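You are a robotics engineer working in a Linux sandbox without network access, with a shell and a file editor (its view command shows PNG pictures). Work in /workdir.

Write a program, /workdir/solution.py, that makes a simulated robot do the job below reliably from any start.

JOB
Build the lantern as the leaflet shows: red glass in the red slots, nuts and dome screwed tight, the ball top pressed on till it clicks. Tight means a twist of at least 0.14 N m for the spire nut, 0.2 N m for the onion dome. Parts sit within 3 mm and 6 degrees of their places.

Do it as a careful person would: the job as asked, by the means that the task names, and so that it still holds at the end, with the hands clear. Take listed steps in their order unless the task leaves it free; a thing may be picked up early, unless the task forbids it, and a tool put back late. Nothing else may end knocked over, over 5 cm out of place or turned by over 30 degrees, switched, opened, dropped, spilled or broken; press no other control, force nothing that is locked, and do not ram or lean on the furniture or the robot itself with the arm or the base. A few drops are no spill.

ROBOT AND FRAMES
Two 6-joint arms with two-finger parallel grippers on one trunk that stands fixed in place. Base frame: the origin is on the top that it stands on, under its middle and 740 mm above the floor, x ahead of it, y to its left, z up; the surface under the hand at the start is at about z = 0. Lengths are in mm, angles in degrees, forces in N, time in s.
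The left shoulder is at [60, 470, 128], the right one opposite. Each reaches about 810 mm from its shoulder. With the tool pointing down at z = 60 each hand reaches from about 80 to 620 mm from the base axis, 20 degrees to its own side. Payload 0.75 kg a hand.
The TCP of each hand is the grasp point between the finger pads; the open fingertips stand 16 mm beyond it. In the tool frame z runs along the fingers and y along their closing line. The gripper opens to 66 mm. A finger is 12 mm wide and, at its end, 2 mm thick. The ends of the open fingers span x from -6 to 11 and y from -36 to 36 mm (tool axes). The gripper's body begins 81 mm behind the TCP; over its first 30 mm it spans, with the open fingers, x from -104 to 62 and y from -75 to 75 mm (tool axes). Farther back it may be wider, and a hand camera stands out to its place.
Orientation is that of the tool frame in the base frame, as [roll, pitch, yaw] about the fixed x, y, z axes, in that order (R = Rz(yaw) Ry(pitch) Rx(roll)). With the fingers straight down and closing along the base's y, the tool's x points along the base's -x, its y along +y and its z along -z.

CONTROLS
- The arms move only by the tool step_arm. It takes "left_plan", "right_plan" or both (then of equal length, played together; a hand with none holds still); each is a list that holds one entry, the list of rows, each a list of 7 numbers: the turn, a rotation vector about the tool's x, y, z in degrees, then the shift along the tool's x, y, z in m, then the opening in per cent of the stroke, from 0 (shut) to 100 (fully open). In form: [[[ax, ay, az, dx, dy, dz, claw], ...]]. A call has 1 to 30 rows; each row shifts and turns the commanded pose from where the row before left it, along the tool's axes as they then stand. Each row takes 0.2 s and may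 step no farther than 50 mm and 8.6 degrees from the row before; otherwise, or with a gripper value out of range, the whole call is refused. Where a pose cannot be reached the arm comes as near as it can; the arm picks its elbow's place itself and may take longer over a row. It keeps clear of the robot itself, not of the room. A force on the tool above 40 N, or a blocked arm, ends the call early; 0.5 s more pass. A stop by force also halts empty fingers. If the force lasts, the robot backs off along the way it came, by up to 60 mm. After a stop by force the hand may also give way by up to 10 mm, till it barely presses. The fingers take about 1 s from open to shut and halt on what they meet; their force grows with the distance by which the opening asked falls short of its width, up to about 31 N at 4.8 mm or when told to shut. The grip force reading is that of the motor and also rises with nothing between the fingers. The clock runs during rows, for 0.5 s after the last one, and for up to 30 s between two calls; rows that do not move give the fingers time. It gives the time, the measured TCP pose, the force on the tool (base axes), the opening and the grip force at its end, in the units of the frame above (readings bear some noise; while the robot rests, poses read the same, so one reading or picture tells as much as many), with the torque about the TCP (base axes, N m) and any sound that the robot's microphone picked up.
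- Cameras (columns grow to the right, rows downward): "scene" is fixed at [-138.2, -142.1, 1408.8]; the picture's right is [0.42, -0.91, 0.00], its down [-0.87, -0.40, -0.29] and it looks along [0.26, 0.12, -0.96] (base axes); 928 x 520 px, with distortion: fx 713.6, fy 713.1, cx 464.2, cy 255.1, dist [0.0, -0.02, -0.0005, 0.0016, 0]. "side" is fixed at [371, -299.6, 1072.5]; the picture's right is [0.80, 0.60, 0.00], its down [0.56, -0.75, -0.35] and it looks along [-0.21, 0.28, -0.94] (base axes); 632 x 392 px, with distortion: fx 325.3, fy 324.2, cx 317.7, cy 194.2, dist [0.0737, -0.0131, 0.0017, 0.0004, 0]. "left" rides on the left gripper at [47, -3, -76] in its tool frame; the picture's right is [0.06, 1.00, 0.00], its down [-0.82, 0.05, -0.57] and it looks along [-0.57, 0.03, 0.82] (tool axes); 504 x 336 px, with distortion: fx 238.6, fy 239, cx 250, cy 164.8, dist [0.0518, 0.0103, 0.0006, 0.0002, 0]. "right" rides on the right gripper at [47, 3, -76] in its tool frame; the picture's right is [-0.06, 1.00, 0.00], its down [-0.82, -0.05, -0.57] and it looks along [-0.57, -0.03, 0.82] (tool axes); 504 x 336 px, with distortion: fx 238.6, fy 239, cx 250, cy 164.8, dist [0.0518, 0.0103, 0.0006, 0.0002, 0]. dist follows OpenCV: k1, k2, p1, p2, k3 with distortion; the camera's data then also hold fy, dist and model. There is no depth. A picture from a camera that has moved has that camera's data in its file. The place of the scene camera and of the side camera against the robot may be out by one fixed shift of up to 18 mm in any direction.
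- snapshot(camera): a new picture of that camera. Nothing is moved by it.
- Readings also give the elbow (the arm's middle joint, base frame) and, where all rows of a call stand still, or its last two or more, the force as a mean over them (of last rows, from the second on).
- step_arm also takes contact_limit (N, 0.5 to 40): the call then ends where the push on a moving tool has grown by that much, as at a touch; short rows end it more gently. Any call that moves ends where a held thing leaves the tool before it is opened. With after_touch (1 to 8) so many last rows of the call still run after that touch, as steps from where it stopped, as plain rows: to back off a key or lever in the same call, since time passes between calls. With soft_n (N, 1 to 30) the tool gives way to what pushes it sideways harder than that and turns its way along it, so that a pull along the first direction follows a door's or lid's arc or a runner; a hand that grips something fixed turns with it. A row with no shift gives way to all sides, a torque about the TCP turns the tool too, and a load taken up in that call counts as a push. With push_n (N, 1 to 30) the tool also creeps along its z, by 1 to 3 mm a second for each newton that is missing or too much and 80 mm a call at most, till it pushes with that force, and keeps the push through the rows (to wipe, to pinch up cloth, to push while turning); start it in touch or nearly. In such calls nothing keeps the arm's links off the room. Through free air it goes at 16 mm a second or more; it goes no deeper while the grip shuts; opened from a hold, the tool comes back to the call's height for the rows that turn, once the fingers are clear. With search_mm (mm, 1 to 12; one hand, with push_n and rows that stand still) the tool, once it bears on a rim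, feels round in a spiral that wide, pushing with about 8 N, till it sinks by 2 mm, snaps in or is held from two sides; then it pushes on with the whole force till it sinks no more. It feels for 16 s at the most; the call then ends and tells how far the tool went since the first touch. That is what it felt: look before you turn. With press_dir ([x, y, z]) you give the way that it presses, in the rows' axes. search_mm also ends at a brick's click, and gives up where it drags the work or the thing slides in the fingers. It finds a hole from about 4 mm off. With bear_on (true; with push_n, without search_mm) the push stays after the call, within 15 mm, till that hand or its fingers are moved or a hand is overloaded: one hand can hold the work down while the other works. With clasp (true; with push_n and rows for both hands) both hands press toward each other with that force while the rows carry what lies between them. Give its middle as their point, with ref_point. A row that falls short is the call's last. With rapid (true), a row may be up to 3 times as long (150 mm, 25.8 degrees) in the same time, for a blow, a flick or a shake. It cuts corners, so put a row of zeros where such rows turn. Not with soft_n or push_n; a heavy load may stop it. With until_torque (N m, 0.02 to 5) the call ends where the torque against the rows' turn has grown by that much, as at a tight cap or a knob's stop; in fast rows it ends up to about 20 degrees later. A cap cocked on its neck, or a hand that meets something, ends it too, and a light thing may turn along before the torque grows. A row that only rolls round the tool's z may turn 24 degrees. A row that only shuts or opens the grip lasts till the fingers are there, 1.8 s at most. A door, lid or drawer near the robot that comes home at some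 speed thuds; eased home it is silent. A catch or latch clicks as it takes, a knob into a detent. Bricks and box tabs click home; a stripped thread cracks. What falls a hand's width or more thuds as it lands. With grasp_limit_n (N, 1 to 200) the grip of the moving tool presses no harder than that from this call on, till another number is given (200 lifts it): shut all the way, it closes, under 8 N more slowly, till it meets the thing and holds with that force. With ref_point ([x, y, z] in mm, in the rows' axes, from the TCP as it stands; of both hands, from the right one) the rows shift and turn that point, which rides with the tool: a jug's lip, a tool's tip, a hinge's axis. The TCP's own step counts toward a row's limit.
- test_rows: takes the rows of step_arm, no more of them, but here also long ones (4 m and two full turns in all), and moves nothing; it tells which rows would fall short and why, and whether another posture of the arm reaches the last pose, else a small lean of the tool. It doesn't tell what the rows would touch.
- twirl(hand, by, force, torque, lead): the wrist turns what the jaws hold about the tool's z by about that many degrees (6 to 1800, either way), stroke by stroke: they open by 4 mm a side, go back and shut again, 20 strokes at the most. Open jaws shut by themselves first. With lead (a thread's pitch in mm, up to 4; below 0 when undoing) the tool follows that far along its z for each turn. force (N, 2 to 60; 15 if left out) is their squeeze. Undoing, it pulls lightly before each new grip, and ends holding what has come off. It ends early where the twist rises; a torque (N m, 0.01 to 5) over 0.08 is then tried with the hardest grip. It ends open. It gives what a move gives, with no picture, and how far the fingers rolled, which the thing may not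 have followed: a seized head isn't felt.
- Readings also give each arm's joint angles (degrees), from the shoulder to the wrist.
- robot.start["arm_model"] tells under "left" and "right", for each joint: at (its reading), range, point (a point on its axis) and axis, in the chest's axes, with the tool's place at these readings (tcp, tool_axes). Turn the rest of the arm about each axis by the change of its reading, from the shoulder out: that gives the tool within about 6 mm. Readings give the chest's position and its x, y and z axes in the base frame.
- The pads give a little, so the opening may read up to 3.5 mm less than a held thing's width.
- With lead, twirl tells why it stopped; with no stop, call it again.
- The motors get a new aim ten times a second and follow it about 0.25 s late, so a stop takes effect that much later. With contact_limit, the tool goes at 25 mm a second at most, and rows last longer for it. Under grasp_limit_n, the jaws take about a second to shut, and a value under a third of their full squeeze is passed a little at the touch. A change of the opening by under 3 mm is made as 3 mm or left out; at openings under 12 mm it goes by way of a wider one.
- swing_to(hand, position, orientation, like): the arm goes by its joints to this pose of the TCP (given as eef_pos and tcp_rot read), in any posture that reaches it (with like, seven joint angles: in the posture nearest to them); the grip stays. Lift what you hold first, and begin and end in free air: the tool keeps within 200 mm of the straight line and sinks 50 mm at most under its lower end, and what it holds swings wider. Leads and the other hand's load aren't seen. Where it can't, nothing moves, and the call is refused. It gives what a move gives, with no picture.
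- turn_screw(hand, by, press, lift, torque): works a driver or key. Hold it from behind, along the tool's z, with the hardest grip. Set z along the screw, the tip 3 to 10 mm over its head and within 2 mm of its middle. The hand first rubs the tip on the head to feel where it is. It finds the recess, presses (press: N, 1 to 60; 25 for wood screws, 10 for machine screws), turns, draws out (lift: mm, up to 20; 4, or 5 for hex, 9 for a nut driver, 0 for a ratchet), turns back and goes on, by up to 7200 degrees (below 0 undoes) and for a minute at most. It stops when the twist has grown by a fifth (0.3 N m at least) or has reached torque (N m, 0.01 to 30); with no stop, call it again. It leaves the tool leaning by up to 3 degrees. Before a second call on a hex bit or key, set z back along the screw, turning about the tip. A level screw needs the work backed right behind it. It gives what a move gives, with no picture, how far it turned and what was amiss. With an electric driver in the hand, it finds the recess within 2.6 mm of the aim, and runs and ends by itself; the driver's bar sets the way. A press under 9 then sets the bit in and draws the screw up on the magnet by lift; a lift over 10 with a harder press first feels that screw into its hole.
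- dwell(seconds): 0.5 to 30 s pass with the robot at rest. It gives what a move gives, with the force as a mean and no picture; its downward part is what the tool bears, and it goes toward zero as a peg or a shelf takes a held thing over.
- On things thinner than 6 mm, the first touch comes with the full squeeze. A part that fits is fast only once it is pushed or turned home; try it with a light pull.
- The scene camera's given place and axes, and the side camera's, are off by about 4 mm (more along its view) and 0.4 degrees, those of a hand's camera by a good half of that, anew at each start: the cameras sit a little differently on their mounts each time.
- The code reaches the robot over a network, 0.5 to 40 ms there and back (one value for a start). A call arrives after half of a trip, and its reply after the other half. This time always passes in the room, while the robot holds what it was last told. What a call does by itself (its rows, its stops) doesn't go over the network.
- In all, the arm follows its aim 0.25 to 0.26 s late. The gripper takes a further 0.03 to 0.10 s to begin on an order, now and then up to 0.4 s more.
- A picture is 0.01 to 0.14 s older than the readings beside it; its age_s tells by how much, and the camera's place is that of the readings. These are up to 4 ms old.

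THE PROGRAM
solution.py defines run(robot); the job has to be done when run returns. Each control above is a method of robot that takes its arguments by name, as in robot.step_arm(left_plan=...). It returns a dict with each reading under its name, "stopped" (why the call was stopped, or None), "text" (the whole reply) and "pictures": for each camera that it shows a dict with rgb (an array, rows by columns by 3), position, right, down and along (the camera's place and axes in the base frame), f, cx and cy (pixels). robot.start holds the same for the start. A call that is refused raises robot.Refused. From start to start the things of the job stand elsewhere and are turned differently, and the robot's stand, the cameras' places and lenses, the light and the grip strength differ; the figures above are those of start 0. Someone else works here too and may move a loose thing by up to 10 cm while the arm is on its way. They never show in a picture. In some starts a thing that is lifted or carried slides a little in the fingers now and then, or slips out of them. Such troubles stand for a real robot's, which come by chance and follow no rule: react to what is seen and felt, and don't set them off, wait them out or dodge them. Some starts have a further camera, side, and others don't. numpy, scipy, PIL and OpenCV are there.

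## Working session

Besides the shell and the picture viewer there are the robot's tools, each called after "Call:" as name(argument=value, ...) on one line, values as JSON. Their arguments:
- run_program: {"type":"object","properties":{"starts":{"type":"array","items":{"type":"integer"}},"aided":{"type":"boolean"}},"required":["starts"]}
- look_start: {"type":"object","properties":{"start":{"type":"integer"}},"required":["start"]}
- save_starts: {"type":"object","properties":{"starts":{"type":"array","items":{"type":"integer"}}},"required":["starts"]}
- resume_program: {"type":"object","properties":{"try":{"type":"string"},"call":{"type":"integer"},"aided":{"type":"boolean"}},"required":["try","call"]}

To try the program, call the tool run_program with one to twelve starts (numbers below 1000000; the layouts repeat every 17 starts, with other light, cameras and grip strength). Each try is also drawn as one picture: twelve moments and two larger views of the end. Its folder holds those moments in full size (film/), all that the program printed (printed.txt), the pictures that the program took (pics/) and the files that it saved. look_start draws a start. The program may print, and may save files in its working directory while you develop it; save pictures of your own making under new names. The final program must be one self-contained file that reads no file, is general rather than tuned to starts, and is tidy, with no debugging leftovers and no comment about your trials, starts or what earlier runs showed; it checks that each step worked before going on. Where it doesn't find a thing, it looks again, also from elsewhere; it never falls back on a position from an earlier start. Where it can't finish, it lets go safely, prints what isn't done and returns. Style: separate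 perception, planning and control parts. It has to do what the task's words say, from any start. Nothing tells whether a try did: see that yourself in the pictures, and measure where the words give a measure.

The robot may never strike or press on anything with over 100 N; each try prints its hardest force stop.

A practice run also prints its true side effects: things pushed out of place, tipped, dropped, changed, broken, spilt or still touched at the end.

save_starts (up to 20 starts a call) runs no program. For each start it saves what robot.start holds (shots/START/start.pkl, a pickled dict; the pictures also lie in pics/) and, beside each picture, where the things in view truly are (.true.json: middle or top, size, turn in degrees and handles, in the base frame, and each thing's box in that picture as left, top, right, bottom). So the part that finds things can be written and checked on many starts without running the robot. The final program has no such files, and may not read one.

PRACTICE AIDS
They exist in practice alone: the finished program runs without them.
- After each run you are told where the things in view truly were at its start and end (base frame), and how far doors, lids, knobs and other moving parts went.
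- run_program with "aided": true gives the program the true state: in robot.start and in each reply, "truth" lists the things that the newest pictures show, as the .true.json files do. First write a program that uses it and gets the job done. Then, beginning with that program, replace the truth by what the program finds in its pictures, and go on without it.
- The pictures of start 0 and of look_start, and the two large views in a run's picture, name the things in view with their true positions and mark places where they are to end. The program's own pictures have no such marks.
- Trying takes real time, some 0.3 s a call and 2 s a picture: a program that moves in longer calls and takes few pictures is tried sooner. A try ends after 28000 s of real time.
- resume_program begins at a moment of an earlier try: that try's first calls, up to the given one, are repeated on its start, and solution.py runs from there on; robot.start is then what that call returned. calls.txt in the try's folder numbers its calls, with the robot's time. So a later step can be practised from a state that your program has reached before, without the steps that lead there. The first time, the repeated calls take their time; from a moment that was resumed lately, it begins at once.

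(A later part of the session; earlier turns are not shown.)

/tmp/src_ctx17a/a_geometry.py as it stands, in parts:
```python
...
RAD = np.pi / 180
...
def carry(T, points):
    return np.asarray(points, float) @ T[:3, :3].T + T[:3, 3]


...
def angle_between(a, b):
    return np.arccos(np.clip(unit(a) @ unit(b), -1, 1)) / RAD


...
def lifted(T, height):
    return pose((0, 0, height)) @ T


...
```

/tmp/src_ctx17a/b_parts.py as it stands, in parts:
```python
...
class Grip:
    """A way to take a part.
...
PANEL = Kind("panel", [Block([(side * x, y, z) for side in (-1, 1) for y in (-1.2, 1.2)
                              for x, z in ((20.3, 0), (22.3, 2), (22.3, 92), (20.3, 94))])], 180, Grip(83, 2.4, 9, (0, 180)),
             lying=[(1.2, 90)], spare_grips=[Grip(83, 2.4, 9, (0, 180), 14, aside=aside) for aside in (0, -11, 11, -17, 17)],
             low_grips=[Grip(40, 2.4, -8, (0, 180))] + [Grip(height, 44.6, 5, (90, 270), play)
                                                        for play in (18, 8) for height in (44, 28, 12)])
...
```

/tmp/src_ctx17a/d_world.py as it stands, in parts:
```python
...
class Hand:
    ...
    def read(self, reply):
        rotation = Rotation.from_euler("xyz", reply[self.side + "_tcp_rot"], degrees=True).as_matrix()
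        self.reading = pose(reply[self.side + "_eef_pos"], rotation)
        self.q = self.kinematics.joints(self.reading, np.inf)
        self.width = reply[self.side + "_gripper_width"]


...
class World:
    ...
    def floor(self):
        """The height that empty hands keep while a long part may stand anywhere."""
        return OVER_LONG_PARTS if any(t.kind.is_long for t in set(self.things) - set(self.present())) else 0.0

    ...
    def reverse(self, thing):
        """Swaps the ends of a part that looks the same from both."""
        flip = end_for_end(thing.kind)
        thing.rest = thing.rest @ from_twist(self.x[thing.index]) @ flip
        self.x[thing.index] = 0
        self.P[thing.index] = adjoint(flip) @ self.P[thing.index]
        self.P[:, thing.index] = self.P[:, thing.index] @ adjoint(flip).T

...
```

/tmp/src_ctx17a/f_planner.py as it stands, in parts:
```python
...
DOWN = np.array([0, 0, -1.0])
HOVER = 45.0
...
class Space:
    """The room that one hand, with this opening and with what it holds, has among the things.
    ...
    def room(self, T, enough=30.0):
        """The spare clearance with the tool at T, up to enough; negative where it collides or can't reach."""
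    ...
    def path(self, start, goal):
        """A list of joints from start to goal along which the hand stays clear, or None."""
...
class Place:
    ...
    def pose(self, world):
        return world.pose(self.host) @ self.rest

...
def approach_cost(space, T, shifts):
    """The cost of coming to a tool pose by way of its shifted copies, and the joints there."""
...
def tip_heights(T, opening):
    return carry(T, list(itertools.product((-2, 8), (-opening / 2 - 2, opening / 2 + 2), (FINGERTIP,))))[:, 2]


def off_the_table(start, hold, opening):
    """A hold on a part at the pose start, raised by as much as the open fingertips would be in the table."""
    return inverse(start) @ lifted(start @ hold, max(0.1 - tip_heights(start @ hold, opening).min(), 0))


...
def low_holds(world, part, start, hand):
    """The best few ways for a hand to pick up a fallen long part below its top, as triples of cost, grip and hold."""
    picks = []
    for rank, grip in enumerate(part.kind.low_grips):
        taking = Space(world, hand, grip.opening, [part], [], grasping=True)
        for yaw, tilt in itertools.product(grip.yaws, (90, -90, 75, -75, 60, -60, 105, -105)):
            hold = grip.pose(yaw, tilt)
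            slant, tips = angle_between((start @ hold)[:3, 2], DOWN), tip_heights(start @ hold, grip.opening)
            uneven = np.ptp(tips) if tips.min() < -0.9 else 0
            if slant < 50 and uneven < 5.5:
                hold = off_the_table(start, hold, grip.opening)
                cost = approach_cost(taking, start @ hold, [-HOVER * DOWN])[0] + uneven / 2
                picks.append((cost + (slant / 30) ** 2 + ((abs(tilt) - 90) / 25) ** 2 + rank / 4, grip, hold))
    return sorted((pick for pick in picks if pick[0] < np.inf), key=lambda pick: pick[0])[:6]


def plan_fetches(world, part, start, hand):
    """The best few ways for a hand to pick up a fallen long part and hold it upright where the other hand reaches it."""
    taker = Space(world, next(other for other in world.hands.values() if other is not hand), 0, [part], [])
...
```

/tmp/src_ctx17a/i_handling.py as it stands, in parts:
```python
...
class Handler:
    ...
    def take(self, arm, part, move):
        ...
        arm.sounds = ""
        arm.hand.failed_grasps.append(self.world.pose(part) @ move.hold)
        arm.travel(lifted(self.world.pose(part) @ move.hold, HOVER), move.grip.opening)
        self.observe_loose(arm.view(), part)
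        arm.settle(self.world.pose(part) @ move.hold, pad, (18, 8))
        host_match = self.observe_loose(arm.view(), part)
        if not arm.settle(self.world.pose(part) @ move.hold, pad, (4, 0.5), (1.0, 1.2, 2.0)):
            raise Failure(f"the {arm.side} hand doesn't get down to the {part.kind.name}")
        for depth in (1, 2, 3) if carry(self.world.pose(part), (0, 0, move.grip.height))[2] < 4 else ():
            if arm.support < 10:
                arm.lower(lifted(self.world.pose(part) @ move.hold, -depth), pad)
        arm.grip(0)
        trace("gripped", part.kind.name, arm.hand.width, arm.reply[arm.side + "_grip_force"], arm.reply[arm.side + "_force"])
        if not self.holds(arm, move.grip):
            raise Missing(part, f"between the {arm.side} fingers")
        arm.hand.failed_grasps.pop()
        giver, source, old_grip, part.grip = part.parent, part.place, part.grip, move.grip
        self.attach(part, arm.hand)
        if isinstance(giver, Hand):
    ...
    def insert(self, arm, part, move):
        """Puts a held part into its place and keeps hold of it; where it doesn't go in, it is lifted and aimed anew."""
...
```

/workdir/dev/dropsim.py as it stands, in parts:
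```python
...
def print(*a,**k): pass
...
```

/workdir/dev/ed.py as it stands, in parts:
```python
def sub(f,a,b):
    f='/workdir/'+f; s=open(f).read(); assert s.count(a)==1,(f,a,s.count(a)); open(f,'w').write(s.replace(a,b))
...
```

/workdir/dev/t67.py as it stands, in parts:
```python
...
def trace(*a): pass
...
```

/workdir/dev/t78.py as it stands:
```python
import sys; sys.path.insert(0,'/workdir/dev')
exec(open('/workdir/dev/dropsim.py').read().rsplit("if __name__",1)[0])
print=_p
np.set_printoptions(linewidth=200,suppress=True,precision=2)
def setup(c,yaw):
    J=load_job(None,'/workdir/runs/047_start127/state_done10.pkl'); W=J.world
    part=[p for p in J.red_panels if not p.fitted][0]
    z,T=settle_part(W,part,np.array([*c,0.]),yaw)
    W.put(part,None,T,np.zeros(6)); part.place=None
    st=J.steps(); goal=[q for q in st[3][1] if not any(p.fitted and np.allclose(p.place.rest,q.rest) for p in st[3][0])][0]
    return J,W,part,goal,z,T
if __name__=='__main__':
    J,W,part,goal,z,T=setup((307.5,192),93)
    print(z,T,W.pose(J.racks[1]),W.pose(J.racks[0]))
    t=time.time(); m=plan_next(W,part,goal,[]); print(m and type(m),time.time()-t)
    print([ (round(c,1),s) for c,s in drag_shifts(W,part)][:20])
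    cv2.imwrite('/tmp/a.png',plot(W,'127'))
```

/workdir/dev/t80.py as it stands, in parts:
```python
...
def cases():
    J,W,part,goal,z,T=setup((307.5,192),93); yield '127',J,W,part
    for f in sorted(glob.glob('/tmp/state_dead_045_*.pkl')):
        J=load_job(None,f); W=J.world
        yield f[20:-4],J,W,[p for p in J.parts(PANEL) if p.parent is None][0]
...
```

View /tmp/a.png

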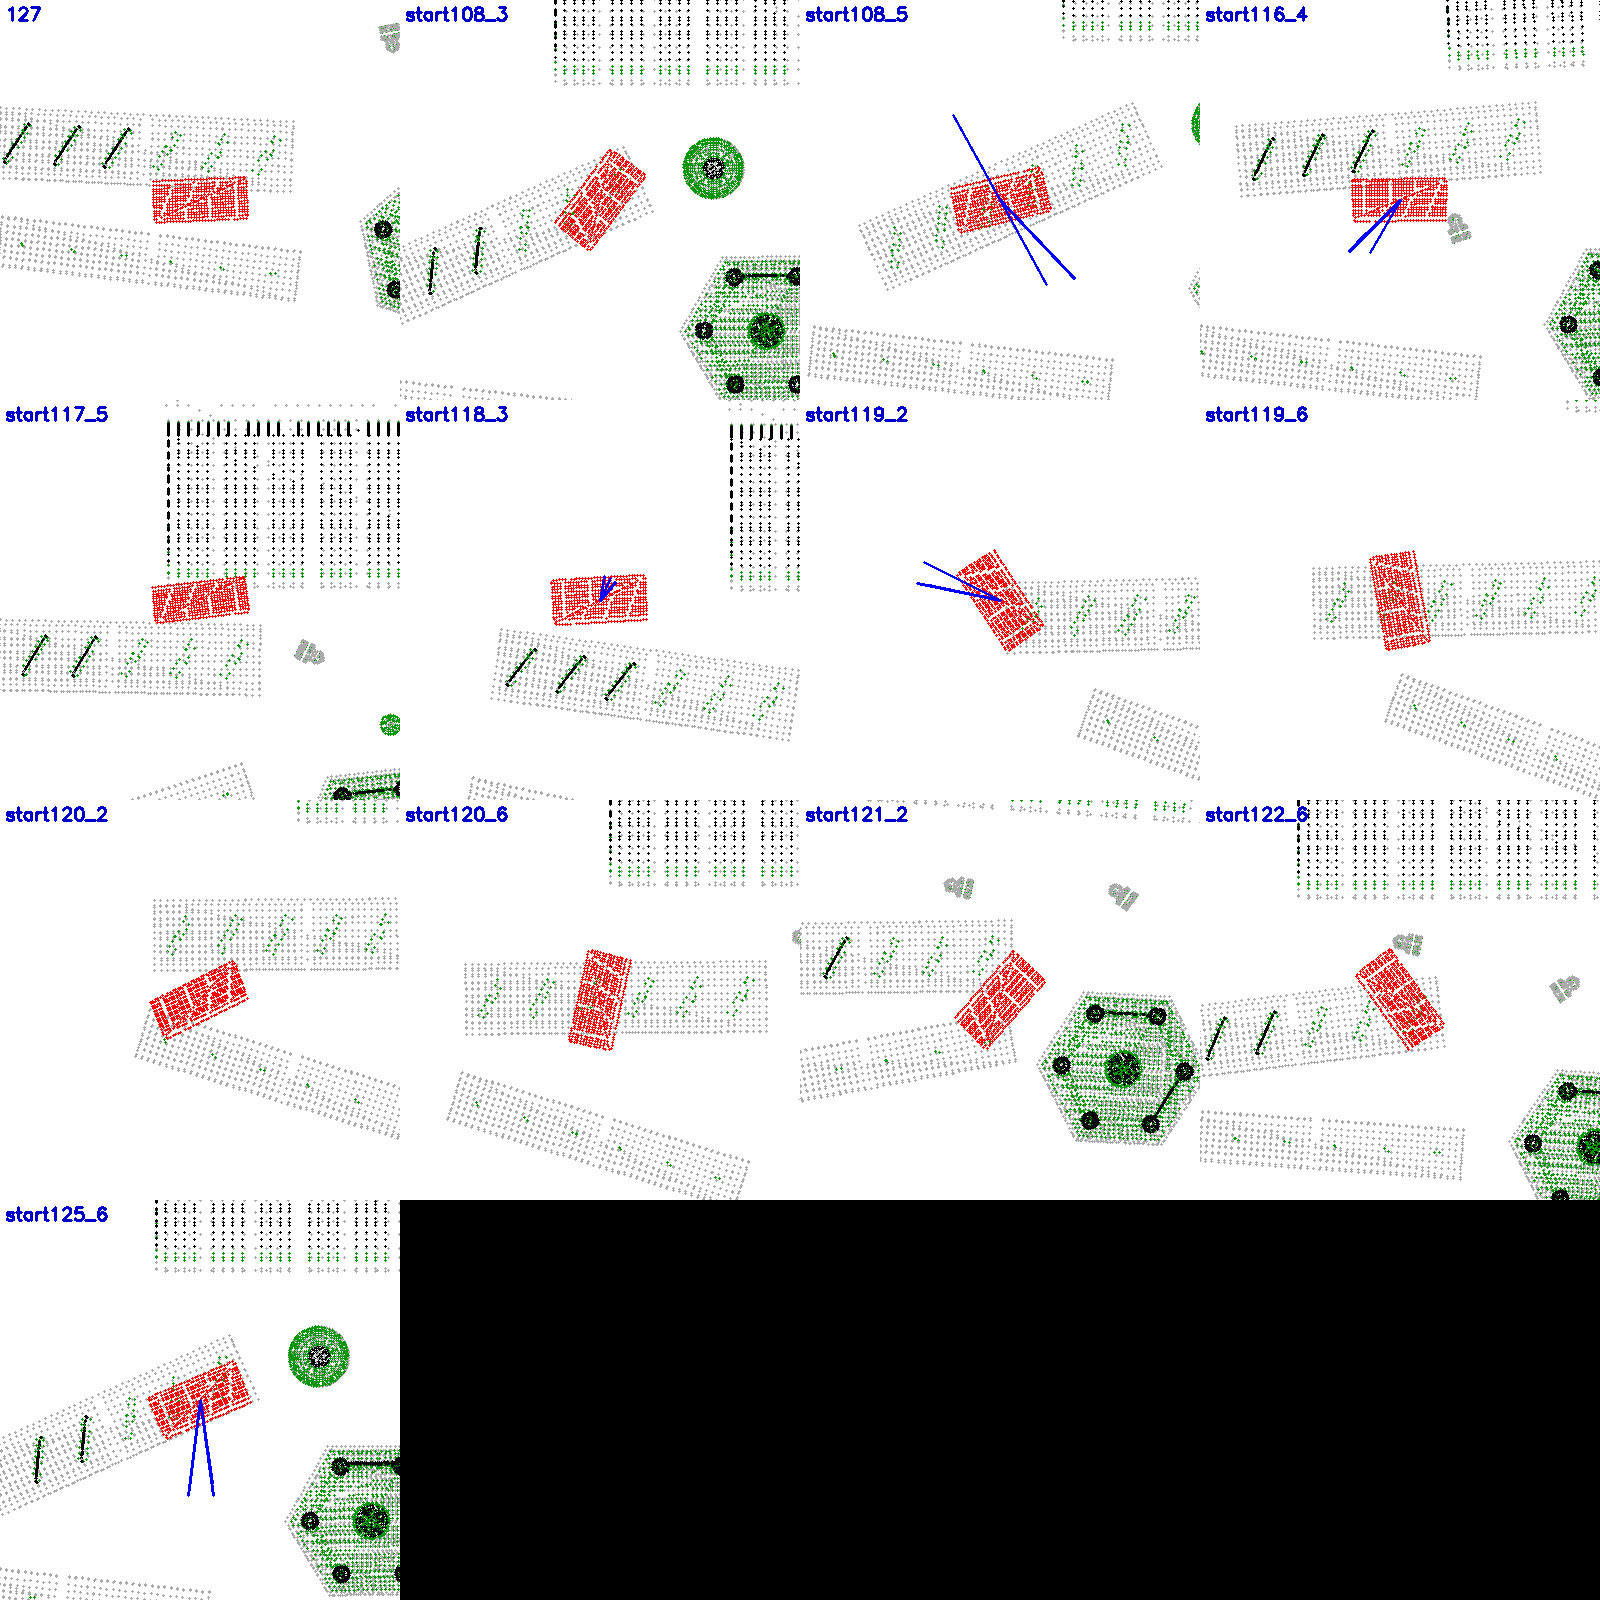

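```bash
cd /workdir && export OMP_NUM_THREADS=1 OPENBLAS_NUM_THREADS=1 && python3 - <<'E'
exec(open('/workdir/dev/ed.py').read())
sub('src/f_planner.py','''    """The best few ways for a hand to pick up a fallen long part below its top, as triples of cost, grip and hold."""
    picks = []
    for rank, grip in enumerate(part.kind.low_grips):
        taking = Space(world, hand, grip.opening, [part], [], grasping=True)
        for yaw, tilt in itertools.product(grip.yaws, (90, -90, 75, -75, 60, -60, 105, -105)):
            hold = grip.pose(yaw, tilt)
            slant, tips = angle_between((start @ hold)[:3, 2], DOWN), tip_heights(start @ hold, grip.opening)
            uneven = np.ptp(tips) if tips.min() < -0.9 else 0
            if slant < 50 and uneven < 5.5:
                hold = off_the_table(start, hold, grip.opening)
                cost = approach_cost(taking, start @ hold, [-HOVER * DOWN])[0] + uneven / 2
                picks.append((cost + (slant / 30) ** 2 + ((abs(tilt) - 90) / 25) ** 2 + rank / 4, grip, hold))
''','''    """The best few ways for a hand to pick up a fallen long part below its top, as triples of cost, grip and hold.

    A panel that leans may be taken askew by its edges, with one fingertip on the table.
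    """
    picks = []
    for rank, grip in enumerate(part.kind.low_grips):
        taking = Space(world, hand, grip.opening, [part], [], grasping=True)
        skews = (0, 4, -4, 8, -8, 12, -12) if grip.width > 40 and abs(start[2, 0]) > 0.1 else (0,)
        for yaw, skew, tilt in itertools.product(grip.yaws, skews, (90, -90, 75, -75, 60, -60, 105, -105)):
            hold = grip.pose(yaw + skew, tilt)
            slant, tips = angle_between((start @ hold)[:3, 2], DOWN), tip_heights(start @ hold, grip.opening)
            uneven = np.ptp(tips) if tips.min() < -0.9 else 0
            if slant < 50 and uneven < (17 if skew else 5.5) and (not skew or abs((start @ hold)[2, 1]) < abs(start[2, 0])):
                hold = off_the_table(start, hold, grip.opening)
                cost = approach_cost(taking, start @ hold, [-HOVER * DOWN])[0] + uneven / 2 + abs(skew) / 6
                picks.append((cost + (slant / 30) ** 2 + ((abs(tilt) - 90) / 25) ** 2 + rank / 4, grip, hold))
''')
E
cat dev/lib.py | head -20; cat > dev/t81.py <<'E'
import sys,glob; sys.path.insert(0,'/workdir/dev')
exec(open('/workdir/dev/t80.py').read().rsplit("if __name__",1)[0])
for name,J,W,part in cases():
    for rev in (0,1):
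        T=W.pose(part)
        for h in W.hands.values():
            for c,g,hold in low_holds(W,part,T,h)[:2]:
                H=T@hold; print(name,rev,h.side,f'{c:.1f} h {g.height} open {g.opening} slope {np.arcsin(H[2,1])/RAD:.0f} panel {np.arcsin(T[2,0])/RAD:.0f}','tips',tip_heights(H,g.opening),'closed',tip_heights(H,g.width-4))
        W.reverse(part)
E
python3 dev/t81.py; sed -n '/def settle/,/def push/p' src/g_control.py; sed -n '/def grip/,/def release/p' src/g_control.py;  sed -n '/def support/,+6p' src/g_control.py
```

```text
import glob,os,pickle,json,time,sys
def trace(*a): print(*a)
def trace_fit(*a): pass
def trace_hunt(W,t,*a): print("hunted",*a)
for f in sorted(glob.glob('/workdir/src/[a-y]_*.py')): exec(compile(open(f).read(),f,'exec'))
from mont import mont
np.set_printoptions(linewidth=200,suppress=True,precision=2)
def campose(d):
    u,_,v=np.linalg.svd(np.array([d['right'],d['down'],d['along']]).T); return pose(d['position'],u@v)
def loadpic(f):
    d=json.load(open(f[:-4]+'.json')); d['rgb']=cv2.imread(f)[...,::-1].copy(); return d
def draw(pic,items,s=2,crop=None,others=[],gamma=1,sp=3):
    im=cv2.resize((255*(pic.rgb[...,::-1]/255)**gamma).astype(np.uint8),None,fx=s,fy=s,interpolation=cv2.INTER_CUBIC)
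    for i,(sh,T) in enumerate(items):
        o=Outline(pic,sh,T,others+items[:i]+items[i+1:],sp)
        for p,t in zip(o.pixels,o.on_table): cv2.circle(im,tuple(((p+.5)*s*16-8).astype(int)),10 if s<4 else 16,(0,255,0) if t else (255,0,255),-1,cv2.LINE_AA,4)
    if crop is not None:
        x0,y0,x1,y1=[max(0,int(c*s)) for c in crop]; im=im[y0:y1,x0:x1]
    return im
def tune(make,x0,views,steps,rounds=3,cov=np.diag([2,2,2,.7,.7,.7])**2):
start116_4 1 left 12.8 h 28 open 52.6 slope 16 panel 20 tips [ 0.1 15.7  0.1 15.7] closed [ 1.75 14.05  1.75 14.05]
start116_4 1 left 12.8 h 12 open 52.6 slope 16 panel 20 tips [ 0.1 15.7  0.1 15.7] closed [ 1.75 14.05  1.75 14.05]
start119_6 1 left 4.6 h 12 open 62.6 slope 3 panel 7 tips [11.82 15.87 13.55 17.6 ] closed [12.49 15.2  14.22 16.93]
start119_6 1 left 4.8 h 12 open 62.6 slope -0 panel 7 tips [15.37 14.79 14.5  13.92] closed [15.27 14.88 14.4  14.01]
start120_2 1 left 4.4 h 28 open 52.6 slope 17 panel 25 tips [ 0.62 17.03  1.93 18.33] closed [ 2.36 15.29  3.67 16.6 ]
start120_2 1 left 4.5 h 28 open 62.6 slope 17 panel 25 tips [ 0.1  19.41  1.41 20.71] closed [ 3.29 16.22  4.59 17.52]
start121_2 1 left 4.2 h 28 open 62.6 slope -2 panel -10 tips [20.5  18.25 23.09 20.84] closed [20.13 18.63 22.72 21.21]
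start121_2 1 left 4.3 h 28 open 62.6 slope -2 panel -10 tips [21.62 19.38 21.62 19.38] closed [21.25 19.75 21.25 19.75]
    def settle(self, T, point, heights, tolerance=(np.inf, np.inf, np.inf)):
        """Comes down over T through these heights, trimming away the error of the point at each.

        It goes on in a few small steps till the errors sideways, in height and in yaw are within the tolerance.
        Tells whether the way down was free.
        """
        for k, height in enumerate([*heights, *(heights[-1] - 0.4 * np.arange(1, 5))]):
            lag = self.lag
            if not self.lower(lifted(T, height), point):
                raise Failure(f"the {self.side} arm was stopped on its way down")
            error = self.error(lifted(T, max(height, heights[-1])), point)
            trace("settle", height, error, self.trim)
            if error[2] > 8 and self.lag > lag + 2.5:
                return False
            if k >= len(heights) - 1 and np.all(np.abs([np.hypot(*error[:2]), error[2], error[5]]) < tolerance):
                break
            self.trim = np.clip(self.trim - error * self.TRIM_GAIN, -self.TRIM_LIMIT, self.TRIM_LIMIT)
        return True

    def grip(self, opening):
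        self.opening = opening
        if not self.play([self.command] * (1 if opening else 2)):
            self.play([self.command] * 2)

    def release(self, grip):
        """Stops pressing and opens just enough to be clear of a part."""
        self.relax()
        self.opening = min(max(grip.release, 0 if self.opening else self.hand.width + 8), FULL_OPENING)
        self.play(self.led([self.goal] * 3))

    def push(self, force, shift=None):
    def grip(self, opening):
        self.opening = opening
        if not self.play([self.command] * (1 if opening else 2)):
            self.play([self.command] * 2)

    def release(self, grip):
    def support(self):
        """The upward force on the tool."""
        return self.reply[self.side + "_force"][2]

    @property
    def lag(self):
        """How far the tool is above where it was sent."""
```

```bash
cd /workdir && export OMP_NUM_THREADS=1 OPENBLAS_NUM_THREADS=1 && cat > dev/t82.py <<'E'
import sys,glob; sys.path.insert(0,'/workdir/dev')
exec(open('/workdir/dev/t80.py').read().rsplit("if __name__",1)[0])
J,W,part,goal,z,T=setup((307.5,192),93)
h=W.hands['left']
for rev in (0,1):
  T=W.pose(part)
  for height in (44,36,28,20,12):
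    g=Grip(height,44.6,5,(90,270),8); sp=Space(W,h,g.opening,[part],[],grasping=True); sp2=Space(W,h,g.opening,[part],[])
    for yaw in g.yaws:
      for tilt in (90,-90):
        row=[]
        for skew in (-12,-8,-4,0,4,8,12):
            hold=off_the_table(T,g.pose(yaw+skew,tilt),g.opening); H=T@hold
            if H[2,2]<0 and abs(H[2,1])<=abs(T[2,0])+0.01: row.append(f'{np.arcsin(H[2,1])/RAD:.0f}: {sp.room(H,8):.1f}/{sp2.room(H,8):.1f}/{sp.room(lifted(H,45),8):.1f}')
        if row: print(rev,height,yaw,tilt,row)
  W.reverse(part)
print(W.floor())
E
python3 dev/t82.py
```

```text
0 44 90 -90 ['23: 0.2/0.2/8.0', '18: -0.8/-0.8/8.0', '15: -1.9/-1.9/8.0', '11: -4.4/-3.1/8.0']
0 44 270 90 ['-23: -inf/-inf/8.0', '-19: -0.3/-0.3/8.0', '-15: -1.8/-0.9/8.0', '-10: -4.4/-1.8/8.0']
0 36 90 -90 ['23: -1.7/-1.7/8.0', '18: -2.6/-2.6/8.0', '15: -3.9/-3.9/8.0', '11: -4.5/-4.2/8.0']
0 36 270 90 ['-23: -inf/-inf/8.0', '-19: -2.6/-2.6/8.0', '-15: -3.9/-3.9/8.0', '-10: -4.5/-4.2/8.0']
0 28 90 -90 ['23: 1.6/1.6/8.0', '18: 0.1/1.8/8.0', '15: -2.1/0.3/8.0', '11: -4.6/-1.8/8.0']
0 28 270 90 ['-23: -inf/-inf/-inf', '-19: 0.1/1.2/8.0', '-15: -2.1/0.0/8.0', '-10: -4.6/-1.8/8.0']
0 20 90 -90 ['23: 2.0/2.3/8.0', '18: -0.1/3.1/8.0', '15: -2.4/0.3/8.0', '11: -4.7/-1.7/8.0']
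0 20 270 90 ['-23: -inf/-inf/-inf', '-19: -0.1/3.1/8.0', '-15: -2.4/0.3/8.0', '-10: -4.7/-1.7/8.0']
0 12 90 -90 ['23: 1.7/3.2/8.0', '18: -0.3/3.1/8.0', '15: -2.6/0.6/8.0', '11: -5.0/-2.2/8.0']
0 12 270 90 ['-23: -inf/-inf/-inf', '-19: -0.3/3.1/8.0', '-15: -2.6/0.6/8.0', '-10: -5.0/-2.2/8.0']
1 44 90 90 ['10: -4.3/-1.8/8.0', '15: -1.6/-0.0/8.0', '18: 0.1/0.1/8.0', '22: -0.5/-0.5/8.0']
1 44 270 -90 ['-10: -4.3/-1.1/8.0', '-14: -1.6/-0.0/8.0', '-18: 0.1/0.1/8.0', '-22: -inf/-inf/8.0']
1 36 90 90 ['10: -4.1/0.2/8.0', '15: -1.4/-0.2/8.0', '18: -0.7/-0.7/8.0', '22: -1.1/-1.1/8.0']
1 36 270 -90 ['-10: -4.1/0.2/8.0', '-14: -1.4/-0.2/8.0', '-18: -0.7/-0.7/8.0', '-22: -inf/-inf/8.0']
1 28 90 90 ['10: -3.9/-0.6/8.0', '15: -1.3/-1.0/8.0', '18: -1.4/-1.4/8.0', '22: -1.8/-1.8/8.0']
1 28 270 -90 ['-10: -3.9/-1.0/8.0', '-14: -1.3/-1.2/8.0', '-18: -1.4/-1.4/8.0', '-22: -inf/-inf/8.0']
1 20 90 90 ['10: -3.8/-1.5/8.0', '15: -1.8/-1.8/8.0', '18: -2.2/-2.2/8.0', '22: -2.5/-2.5/8.0']
1 20 270 -90 ['-10: -3.8/-2.3/8.0', '-14: -2.6/-2.6/8.0', '-18: -2.9/-2.9/8.0', '-22: -inf/-inf/8.0']
1 12 90 90 ['10: -3.7/-2.7/8.0', '15: -2.8/-2.8/8.0', '18: -2.9/-2.9/8.0', '22: -3.2/-3.2/8.0']
1 12 270 -90 ['-10: -3.7/-3.2/8.0', '-14: -3.5/-3.5/8.0', '-18: -3.7/-3.7/8.0', '-22: -inf/-inf/8.0']
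0.0
```

```bash
cd /workdir && export OMP_NUM_THREADS=1 OPENBLAS_NUM_THREADS=1 && python3 - <<'E'
exec(open('/workdir/dev/ed.py').read())
sub('src/f_planner.py','uneven < (17 if skew else 5.5)','uneven < (22 if skew else 5.5)')
sub('src/i_handling.py','''        for depth in (1, 2, 3) if carry(self.world.pose(part), (0, 0, move.grip.height))[2] < 4 else ():
            if arm.support < 10:
''','''        on_table = part.kind is PANEL and tip_heights(self.world.pose(part) @ move.hold, move.grip.opening).min() < 0.5
        for depth in (1, 2, 3, 4) if on_table else ():
            trace("press", depth, arm.support, arm.lag, tip_heights(self.world.pose(arm.hand), move.grip.opening))
            if arm.support < 10:
''')
E
python3 dev/t81.py | head -8; python3 dev/mkresume.py 047_start127 done10 "" "p=[p for p in job.red_panels if not p.fitted][0]; job.world.put(p,None,job.world.pose(p),np.zeros(6)); job.lookout.find([job.world.lose(p)]); save_state(job.lookout,'lying'); job.fit_all(*job.steps()[3])"; sed -n '/^class Lookout/,$p' src/h_lookout.py | head -330
```

```text
127 0 left 14.3 h 28 open 52.6 slope 18 panel -23 tips [ 0.1  18.06  0.1  18.06] closed [ 2.   16.16  2.   16.16]
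127 0 left 14.6 h 12 open 62.6 slope 18 panel -23 tips [ 0.1  21.23  0.1  21.23] closed [ 3.59 17.74  3.59 17.74]
127 1 left 14.0 h 44 open 52.6 slope 18 panel -23 tips [ 0.1  18.06  0.1  18.06] closed [ 2.   16.16  2.   16.16]
127 1 left 15.5 h 44 open 52.6 slope 18 panel -23 tips [ 0.1  18.06  2.55 20.51] closed [ 2.   16.16  4.46 18.61]
start116_4 0 left 14.2 h 44 open 52.6 slope 16 panel 20 tips [ 0.1  15.7   2.59 18.19] closed [ 1.75 14.05  4.24 16.54]
start116_4 0 left 14.7 h 44 open 52.6 slope -16 panel 20 tips [18.19  2.59 15.7   0.1 ] closed [16.54  4.24 14.05  1.75]
start116_4 1 left 12.6 h 28 open 62.6 slope 16 panel 20 tips [ 0.1  18.46  0.1  18.46] closed [ 3.13 15.43  3.13 15.43]
start116_4 1 left 12.6 h 12 open 62.6 slope 16 panel 20 tips [ 0.1  18.46  0.1  18.46] closed [ 3.13 15.43  3.13 15.43]
call 398
class Lookout:
    """Finds things with the hand cameras and keeps the world up to date."""

    def __init__(self, robot):
        self.world = World(robot.start)
        self.arms = [Arm(robot, self.world, side) for side in ("left", "right")]
        for arm in self.arms:
            arm.resync()

    def park(self, arm):
        if np.abs(arm.hand.q - PARKED).max() > 12:
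            arm.travel(arm.kinematics.forward(PARKED), still=0)

    def use(self, arm):
        """Gets the other arm out of this one's way, unless that holds something."""
        for other in self.arms:
            if other is not arm and not self.world.children(other.hand):
                self.park(other)
        return arm

    def observe(self, view, thing, *spreads, mover=None):
        """Fits a thing to a view and tells how well it matches, or 0; where it does, the world is updated.

        The spreads are covariances of moves that it, or the mover that it stands on, may have made; the likelier ones first.
        """
        best, merit, moved = None, -np.inf, None
        lever = adjoint(self.world.relative(mover or thing, thing))
        for spread in spreads or [np.zeros((6, 6))]:
            fit = self.world.fit(view, thing, lever @ spread @ lever.T)
            if fit and fit.cost < 30 and fit.match - 0.004 * fit.cost > merit + 0.05 + 2 / fit.count:
                best, merit, moved = fit, fit.match - 0.004 * fit.cost, spread
        trace_fit(self.world, view, thing, best, [s is moved for s in spreads])
        if best is None or best.match < LEAST_MATCH:
            return 0.0
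        self.world.loosen(mover or thing, moved)
        self.world.absorb(view, thing, best)
        return best.match

    @staticmethod
    def go(arm, T):
        """Brings an empty hand to a pose; tells whether it got there."""
        try:
            arm.travel(T, FULL_OPENING)
        except Failure as failure:
            print(f"Trouble: {failure}.")
            return False
        return True

    def look_from(self, arm, T):
        """A list with the view from a tool pose, or an empty one where the arm doesn't get there."""
        return [arm.view()] if T is not None and self.go(arm, T) else []

    def scan(self, swing=0.0):
        """Pictures of the whole table from high above."""
        views = []
        for arm in self.arms:
            if self.world.children(arm.hand):
                continue
            self.use(arm)
            foot, inward = arm.kinematics.shoulder * (1, 1, 0), -np.sign(arm.kinematics.shoulder[1])
            for direction, radius, height, tilt, roll in SCAN:
                direction, roll = inward * (direction + swing), inward * (roll + swing)
                views += self.look_from(arm, pose(foot + polar(radius, direction, height)) @ pointing(direction, tilt, roll))
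        return views

    def eyes(self, views):
        return [self.world.pose(view.hand.camera, view)[:3, 3] for view in views]

    def close_views(self, point, distance, slants, without=(), radius=12.0):
        """Pictures from several sides of what is within a radius of a point."""
        views = []
        nearest = sorted(self.arms, key=lambda a: np.linalg.norm(a.kinematics.shoulder - point) + 80 * self.is_parked(a))
        arm = self.use(next(a for a in nearest if not self.world.children(a.hand)))
        space = Space(self.world, arm.hand, FULL_OPENING)
        for slant in slants:
            options = (viewpoint(space, point, distance * k, slant, self.eyes(views), without, radius=radius)
                       for k in (1, 1.3, 1.7, 2.2))
            views += self.look_from(arm, next((T for T in options if T is not None), None))
        return views

    def post_watcher(self, holder, point, sweep, unlike):
        """Brings the other arm to where it sees a point under the holder from the side; returns it, or None."""
        arm = next(arm for arm in self.arms if arm is not holder)
        space = Space(self.world, arm.hand, FULL_OPENING, sweep=sweep)
        for distance in (175, 215, 270, 340):
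            T = viewpoint(space, point, distance, 52, unlike, self.world.children(holder.hand))
            if T is not None and self.go(arm, T):
                return arm
        return None

    @staticmethod
    def is_parked(arm):
        return np.abs(arm.hand.q - PARKED).max() < 12

    def find_base(self, base, views):
        """Finds the base in single views, as the arms' errors are not known yet."""
        candidates = [(score, view, T) for view in views
                      for score, T in Survey(self.world, [view], TABLE_AREA, 5).candidates(BASE, BASE.shape, 2)]
        rough, fits = np.diag([5, 5, 8, 2, 2, 3]) ** 2, []
        for score, view, T in sorted(candidates, key=lambda c: -c[0])[:12]:
            self.world.put(base, None, T, np.zeros(6))
            fit = locate(view.picture, BASE.shape, self.world.relative(base, view.hand.camera, view), rough,
                         self.world.in_view(view, [base]))
            trace("base candidate", score, T[:2, 3], fit and fit.match, fit and fit.count)
            if fit and fit.match > LEAST_MATCH:
                fits.append((fit.match * min(fit.count, 500) ** 0.3, view, T, fit))
        base.lost = True
        if fits:
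            _, view, T, fit = max(fits, key=lambda f: f[0])
            self.world.put(base, None, T, level_spread(T, 25, 5, lean=0.05))
            self.world.absorb(view, base, fit)
        return not base.lost

    def find_surroundings(self, leaflet, views):
        """Notes the leaflet and the walls, which the arms have to keep clear of."""
        leaflet.lost = True
        score, T = Survey(self.world, views, TABLE_AREA, 5).candidates(LEAFLET, LEAFLET.shape)[0]
        trace("leaflet", score, T[:2, 3], heading(T[:, 0]))
        if score > 0.3:
            self.world.put(leaflet, None, T, np.zeros(6))

    def calibrate(self, arm, base):
        """Learns a hand's errors from pictures of the base at many angles."""
        self.use(arm)
        views, way = [], 1 if arm.hand.q[5] < 0 else -1
        for roll, distance, slant in ((0, 260, 15), (-55, 220, 35), (-110, 230, 10), (-160, 220, 30),
                                      (-30, 200, 45), (50, 230, 5), (110, 210, 40), (160, 230, 15)):
            centre = carry(self.world.pose(base), (0, 0, 45))
            space = Space(self.world, arm.hand, FULL_OPENING)
            T = viewpoint(space, centre, distance, slant, self.eyes(views), [base], way * roll)
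            views += [view for view in self.look_from(arm, T) if self.observe(view, base)]
        return views

    def find_first(self, base, leaflet):
        """Finds the base and calibrates both hands on it; returns the views from above and those of the base."""
        for swing in (0, 8, -8):
            base.lost = True
            views = self.scan(swing)
            if self.find_base(base, views):
                self.find_surroundings(leaflet, views)
                close = [self.calibrate(arm, base) for arm in self.arms[::-1]]
                if min(map(len, close)) >= 4:
                    close = sum(close, [])
                    self.resolve_sixth_turn(base, close[::3])
                    self.find_surroundings(leaflet, views + close)
                    return views, close
        raise DeadEnd("can't make out the base")

    def resolve_sixth_turn(self, thing, views):
        gain = sixth_turn_gain(self.world, views, thing)
        trace("sixth turn gain", thing.kind.name, gain)
        if gain > 0:
            T = self.world.pose(thing) @ turn(2, 60)
            self.world.put(thing, None, T, level_spread(T, 2, 1, lean=0.05))
            for view in views:
                self.observe(view, thing)

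    def settle_on(self, thing, T, views):
        """Puts a found thing into the world and fits it to the views that show it best; without a match it stays lost."""
        big, shape = is_big(thing.kind.shape), self.world.assembly(thing)
        known = thing.rest[:2, 3].any() and self.world.children(thing)
        if known:
            change = heading(T[:, 0]) - heading(thing.rest[:, 0])
            T = T @ turn(2, wrap(change, 60 if thing.kind is BASE else 180) - change)
        self.world.put(thing, None, T, level_spread(T, 4 if big else 2, 2 if big else 10))
        shown = [view for view in views if overlap(self.world, view, shape, T, [thing, *self.world.children(thing)])]
        shown.sort(key=lambda view: np.linalg.norm(self.world.relative(thing, view.hand.camera, view)[:3, 3]))
        seen = [view for view in shown[:4] if self.observe(view, thing)]
        thing.lost = not seen
        if seen and thing.kind.period == 120 and not known:
            self.resolve_sixth_turn(thing, seen)

    def discover_big(self, things, views, area):
        """Finds lost big things, the plainest first, so that no two are taken for one."""
        things = list(things)
        while things:
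            survey = Survey(self.world, views, area, 4)
            score, T, thing = max(((*survey.candidates(t.kind, t.kind.shape)[0], t) for t in things), key=lambda c: c[0])
            trace("big", thing.kind.name, score, T[:2, 3])
            if score > 0.55:
                self.settle_on(thing, T, views)
            things.remove(thing)

    def identify(self, point, things, views):
        """Which of some lost small things the views show near a point, if any; it is put into the world.

        Kinds that aren't lost compete at a handicap. Where two guesses are nearly as good, more views decide.
        """
        kinds = {**dict.fromkeys((SOCKET, CANDLE, NUT, DOME, BALL), 0.1), **{thing.kind: 0.0 for thing in things}}
        guesses = guesses_near(self.world, views, point, kinds)
        if len(guesses) > 1 and LEAST_LIKENESS < guesses[0][0] < guesses[1][0] + 0.12:
            views = views + self.close_views(point, 165, (52, 52, 5), radius=25)
            guesses = guesses_near(self.world, views, point, kinds)
        score, T, kind = guesses[0] if guesses else (0, None, None)
        thing = next((thing for thing in things if thing.kind is kind), None)
        if not thing or score < LEAST_LIKENESS:
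            return None
        self.world.put(thing, None, T, level_spread(T, 1, 4))
        for view in views:
            self.observe(view, thing)
        return thing

    def discover_small(self, things, views, area):
        """Looks closely at the patches that may be lost small things; returns those at which none was found."""
        patches, empty = [patch for patch in Survey(self.world, views, area, 2.5).patches() if patch[0] > 0.25], []
        trace("patches", [(round(float(s), 2), *p[:2].round()) for s, p in patches])
        while patches and any(thing.lost for thing in things):
            here = min(self.arms, key=self.is_parked).tool[:3, 3]
            patches.sort(key=lambda patch: np.linalg.norm(patch[1] - here) if patch[0] > 0.8 else 2000 / patch[0])
            _, point = patches.pop(0)
            close = self.close_views(point, 165, (20, 42))
            if not close or not self.identify(point, [thing for thing in things if thing.lost], close):
                empty.append(point)
        return empty

    def discover_long(self, thing, views, area):
        """Looks closely at what may be a lost long part, however it lies or leans."""
        world, kind, last_seen = self.world, thing.kind, thing.rest
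        nearby = on_the_table(world, last_seen[:2, 3] + [(-110,), (110,)])
        guesses = Hunt(world, views, kind, nearby).candidates()[:1] + Hunt(world, views, kind, area).candidates()[:2]
        for score, T in guesses:
            trace("hunt", kind.name, score, carry(T, kind.shape.centre), T[:3, 2])
            if score < 0.04 * np.prod(np.sort(kind.shape.high - kind.shape.low)[1:]):
                continue
            middle = carry(T, kind.shape.centre)
            close = self.close_views(middle, 200, (5, 35, 35), radius=45)
            for score, T in Hunt(world, close, kind, (middle[:2] - 70, middle[:2] + 70)).candidates()[:1]:
                world.put(thing, None, T, (1.5, 1.5, 1.5, 2, 2, 3 * (kind is PANEL)))
                match = np.median([self.observe(view, thing) for view in close[::-1]])
                shares = [overlap(world, view, kind.shape, world.pose(thing), [thing]) for view in close]
                trace_hunt(world, thing, score, match, shares)
                if match > 0.37 and min((share for share in shares if share is not None), default=1) > 0.45:
                    flat = laid_flat(kind, world.pose(thing))
                    if flat is not None:
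                        world.put(thing, None, flat, level_spread(flat, 1, 1))
                    return
                world.lose(thing)
                thing.rest = last_seen

    def lost(self):
        return [thing for thing in self.world.things if thing.lost and thing.kind is not LEAFLET]

    def review(self, views):
        """Checks the things on the table in new views; one that isn't where they should show it is lost."""
        for thing in self.world.present():
            if thing.parent is not None or thing.kind is LEAFLET:
                continue
            T = self.world.pose(thing)
            if is_big(thing.kind.shape):
                moves = [level_spread(T, shift, yaw, 0, 0) for shift, yaw in ((0.3, 0.2), (5, 3))]
                shown = itertools.islice((view for view in views if self.world.shows(view, thing)), 4)
                signs = [self.observe(view, thing, *moves) > 0 for view in shown]
            else:
                shares = [overlap(self.world, view, thing.kind.shape, T, [thing]) for view in views]
                signs = [share > 0.3 for share in shares if share is not None]
            trace("review", thing.kind.name, signs)
            if len(signs) > 1 and not any(signs) and thing.kind is not BASE:
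                self.world.lose(thing)

    def discover(self, views, area=TABLE_AREA):
        """Finds what it can of the lost things in some views; returns spots that are worth another look."""
        area = on_the_table(self.world, area)
        self.review(views)
        self.discover_big([thing for thing in self.lost() if is_big(thing.kind.shape)], views, area)
        for thing in self.lost():
            if thing.kind.is_long:
                self.discover_long(thing, views, area)
        small = [thing for thing in self.lost() if not is_big(thing.kind.shape) and not thing.kind.is_long]
        return self.discover_small(small, views, area) if small else []

    def look_round(self, point):
        views = self.close_views(point * (1, 1, 0), 300, (10, 25, 25), radius=70)
        self.discover(views, (point[:2] - 300, point[:2] + 300))

    def find(self, places=()):
        """Finds all lost things: round the places where they were last seen, else anywhere on the table."""
        last_seen, others = list(places), []
        for swing in (8, -8, 0):
            for point in (last_seen + others)[:3]:
                if self.lost():
                    self.look_round(point)
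            if not self.lost():
                return
            others = self.discover(self.scan(swing))
        if self.lost():
            raise DeadEnd("can't find: " + ", ".join(thing.kind.name for thing in self.lost()))

    def views_of(self, shape, T, without=()):
        return self.close_views(carry(T, shape.centre), 150 + shape.radius, (20, 35), without, min(shape.radius, 40))

    def confirm(self, thing, views=None):
        """Whether pictures from nearby, these or new ones, show a thing where it is believed to be."""
        T = self.world.pose(thing)
        views = self.views_of(thing.kind.shape, T, [thing, *self.world.children(thing)]) if views is None else views
        for view in views if strays(thing) else ():
            self.observe(view, thing, np.zeros((6, 6)), *strays(thing))
        return np.mean([self.observe(view, thing, level_spread(T, 1, 1)) for view in views] or 0) > 0.45
```

Call:
resume_program(try="046_start127", call=414, aided=true)

```text
start 127: the program ran to its end; ended at 635 s after 13 calls; force stops 0; side effects: none; picture: runs/048_start127/film.png
truly, at the start (base frame, mm): lantern base middle [264.0, -51.0, 63.0], turned -108.0 degrees; candle socket middle [449.0, -252.0, 14.0], turned -155.0 degrees; short candle middle [419.0, -118.0, 29.0], turned 29.0 degrees; lantern column middle [268.0, 368.0, 60.0], turned -97.0 degrees; pierced brass panel middle [370.0, 376.0, 59.0], turned -33.0 degrees; lantern column middle [262.0, 318.0, 60.0], turned -97.0 degrees; red glass panel middle [363.0, 226.0, 59.0], turned -33.0 degrees; lantern column middle [257.0, 268.0, 60.0], turned -97.0 degrees; pierced brass panel middle [368.0, 326.0, 59.0], turned -33.0 degrees; lantern column middle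 [251.0, 219.0, 60.0], turned -97.0 degrees; red glass panel middle [361.0, 176.0, 59.0], turned -33.0 degrees; lantern column middle [245.0, 169.0, 60.0], turned -97.0 degrees; pierced brass panel middle [365.0, 276.0, 59.0], turned -33.0 degrees; lantern column middle [240.0, 119.0, 60.0], turned -97.0 degrees; red glass panel middle [358.0, 126.0, 59.0], turned -33.0 degrees; lantern roof middle [307.0, -429.0, 14.0], turned -74.0 degrees
truly, at the end (base frame, mm): lantern base middle [264.0, -51.0, 63.0], turned -108.0 degrees; candle socket middle [264.0, -51.0, 30.0], turned -153.0 degrees; short candle middle [265.0, -50.0, 57.0], turned 28.0 degrees; lantern column middle [223.0, -5.0, 64.0], turned -154.0 degrees; pierced brass panel middle [370.0, 376.0, 59.0], turned -33.0 degrees; lantern column middle [283.0, 8.0, 64.0], turned -123.0 degrees; red glass panel middle [312.0, 192.0, 9.0], turned 3.0 degrees; lantern column middle [203.0, -63.0, 64.0], turned -123.0 degrees; pierced brass panel middle [368.0, 326.0, 59.0], turned -33.0 degrees; lantern column middle [324.0, -38.0, 64.0], turned -110.0 degrees; red glass panel middle [227.0, -86.0, 63.0], turned -48.0 degrees; lantern column middle [245.0, -110.0, 64.0], turned -124.0 degrees; pierced brass panel middle [365.0, 276.0, 59.0], turned -33.0 degrees; lantern column middle [305.0, -97.0, 64.0], turned -109.0 degrees; red glass panel middle [316.0, -69.0, 63.0], turned -109.0 degrees; lantern roof middle [307.0, -429.0, 14.0], turned -74.0 degrees
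troubles 0 | [12 615s] PRINT Stopped: no panel can be brought to its place | [13 635s] real 45.47 cpu 22.40 MB 204
```

```bash
cd /workdir; cat runs/048_start127/trace.txt | cut -c1-220; ls runs/048_start127
```

```text
[1 593s] REPLY step_arm left hand out of reach, approached as far as the arm can: row 4 (row 4: joint 5 at its end (1 is at the shoulder); short by 35.0 mm and 3.0 degrees)
[1 593s] PRINT The left arm stopped: out of reach
[2 594s] CHECKPOINT noway2 call 2
[2 594s] PRINT Trouble: the left arm was stopped on its way.
[2 594s] tight exit 25.00 -inf 3
[6 603s] fit 4 base match 0.83 n 114 cost 2.09 d [ 0.09  1.54 -0.46  0.08 -0.03 -0.12]
[6 603s] fit 6 base match 0.80 n 156 cost 2.31 d [-0.52 -0.59  0.02 -0.02 -0.01 -0.09]
[6 603s] review base [np.True_, np.True_]
[6 603s] fit 4 column rack match 0.99 n 114 cost 1.14 d [ 0.08  0.47 -0.1  -0.08 -0.03  0.05]
[6 603s] fit 6 column rack match 0.98 n 137 cost 1.31 d [ 0.03  0.43  0.25 -0.05  0.   -0.03]
[6 603s] review column rack [np.True_, np.True_]
[6 603s] fit 4 panel rack match 0.70 n 490 cost 2.44 d [-0.56 -0.64 -0.1  -0.03  0.09 -0.08]
[6 603s] fit 6 panel rack match 0.80 n 486 cost 2.12 d [ 0.15 -0.28 -0.48  0.05  0.01  0.13]
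[6 603s] review panel rack [np.True_, np.True_]
[6 603s] review roof []
[6 603s] review dome []
[6 603s] review ball []
[6 603s] review nut []
[6 603s] review nut []
[6 603s] review nut [np.True_]
[6 603s] hunt panel 2959.37 [306.15 193.35   6.4 ] [ 0.07 -0.99  0.11]
[12 615s] fit 12 panel match 0.92 n 113 cost 3.45 d [-1.91  0.41 -0.36  1.47  0.45  3.58]
[12 615s] fit 10 panel match 1.00 n 120 cost 1.67 d [ 0.3   0.68  0.39  1.23 -0.31 -0.12]
[12 615s] fit 8 panel match 0.87 n 112 cost 5.27 d [ 0.28 -0.29  0.6  -0.37  0.09 -1.12]
[12 615s] HUNTED panel 3440.58 match 0.92 shares [0.84, 0.94, 0.95] [307.07 192.13   9.52] tilt 91.67 head 92.71 TRUE red glass panel [312.0, 192.0, 9.0] yaw 3.0 tilt 92 z [0.0, 18.0]
[12 615s] CHECKPOINT lying call 12
[12 615s] CHECKPOINT noroute12 call 12
[12 615s] PRINT no arm can bring this panel to that place
[12 615s] PRINT Stopped: no panel can be brought to its place
[13 635s] CHECKPOINT end call 13
[13 635s] real 45.47 cpu 22.40 MB 204
calls.txt
f0004_base.jpg
f0004_column_rack.jpg
f0004_panel_rack.jpg
f0006_base.jpg
f0006_column_rack.jpg
f0006_panel_rack.jpg
f0008_panel.jpg
f0010_panel.jpg
f0012_panel.jpg
film
film.png
log.pkl
pics
printed.txt
solution.py
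state_end.pkl
state_lying.pkl
state_noroute12.pkl
state_noway2.pkl
trace.txt
views.pkl
```

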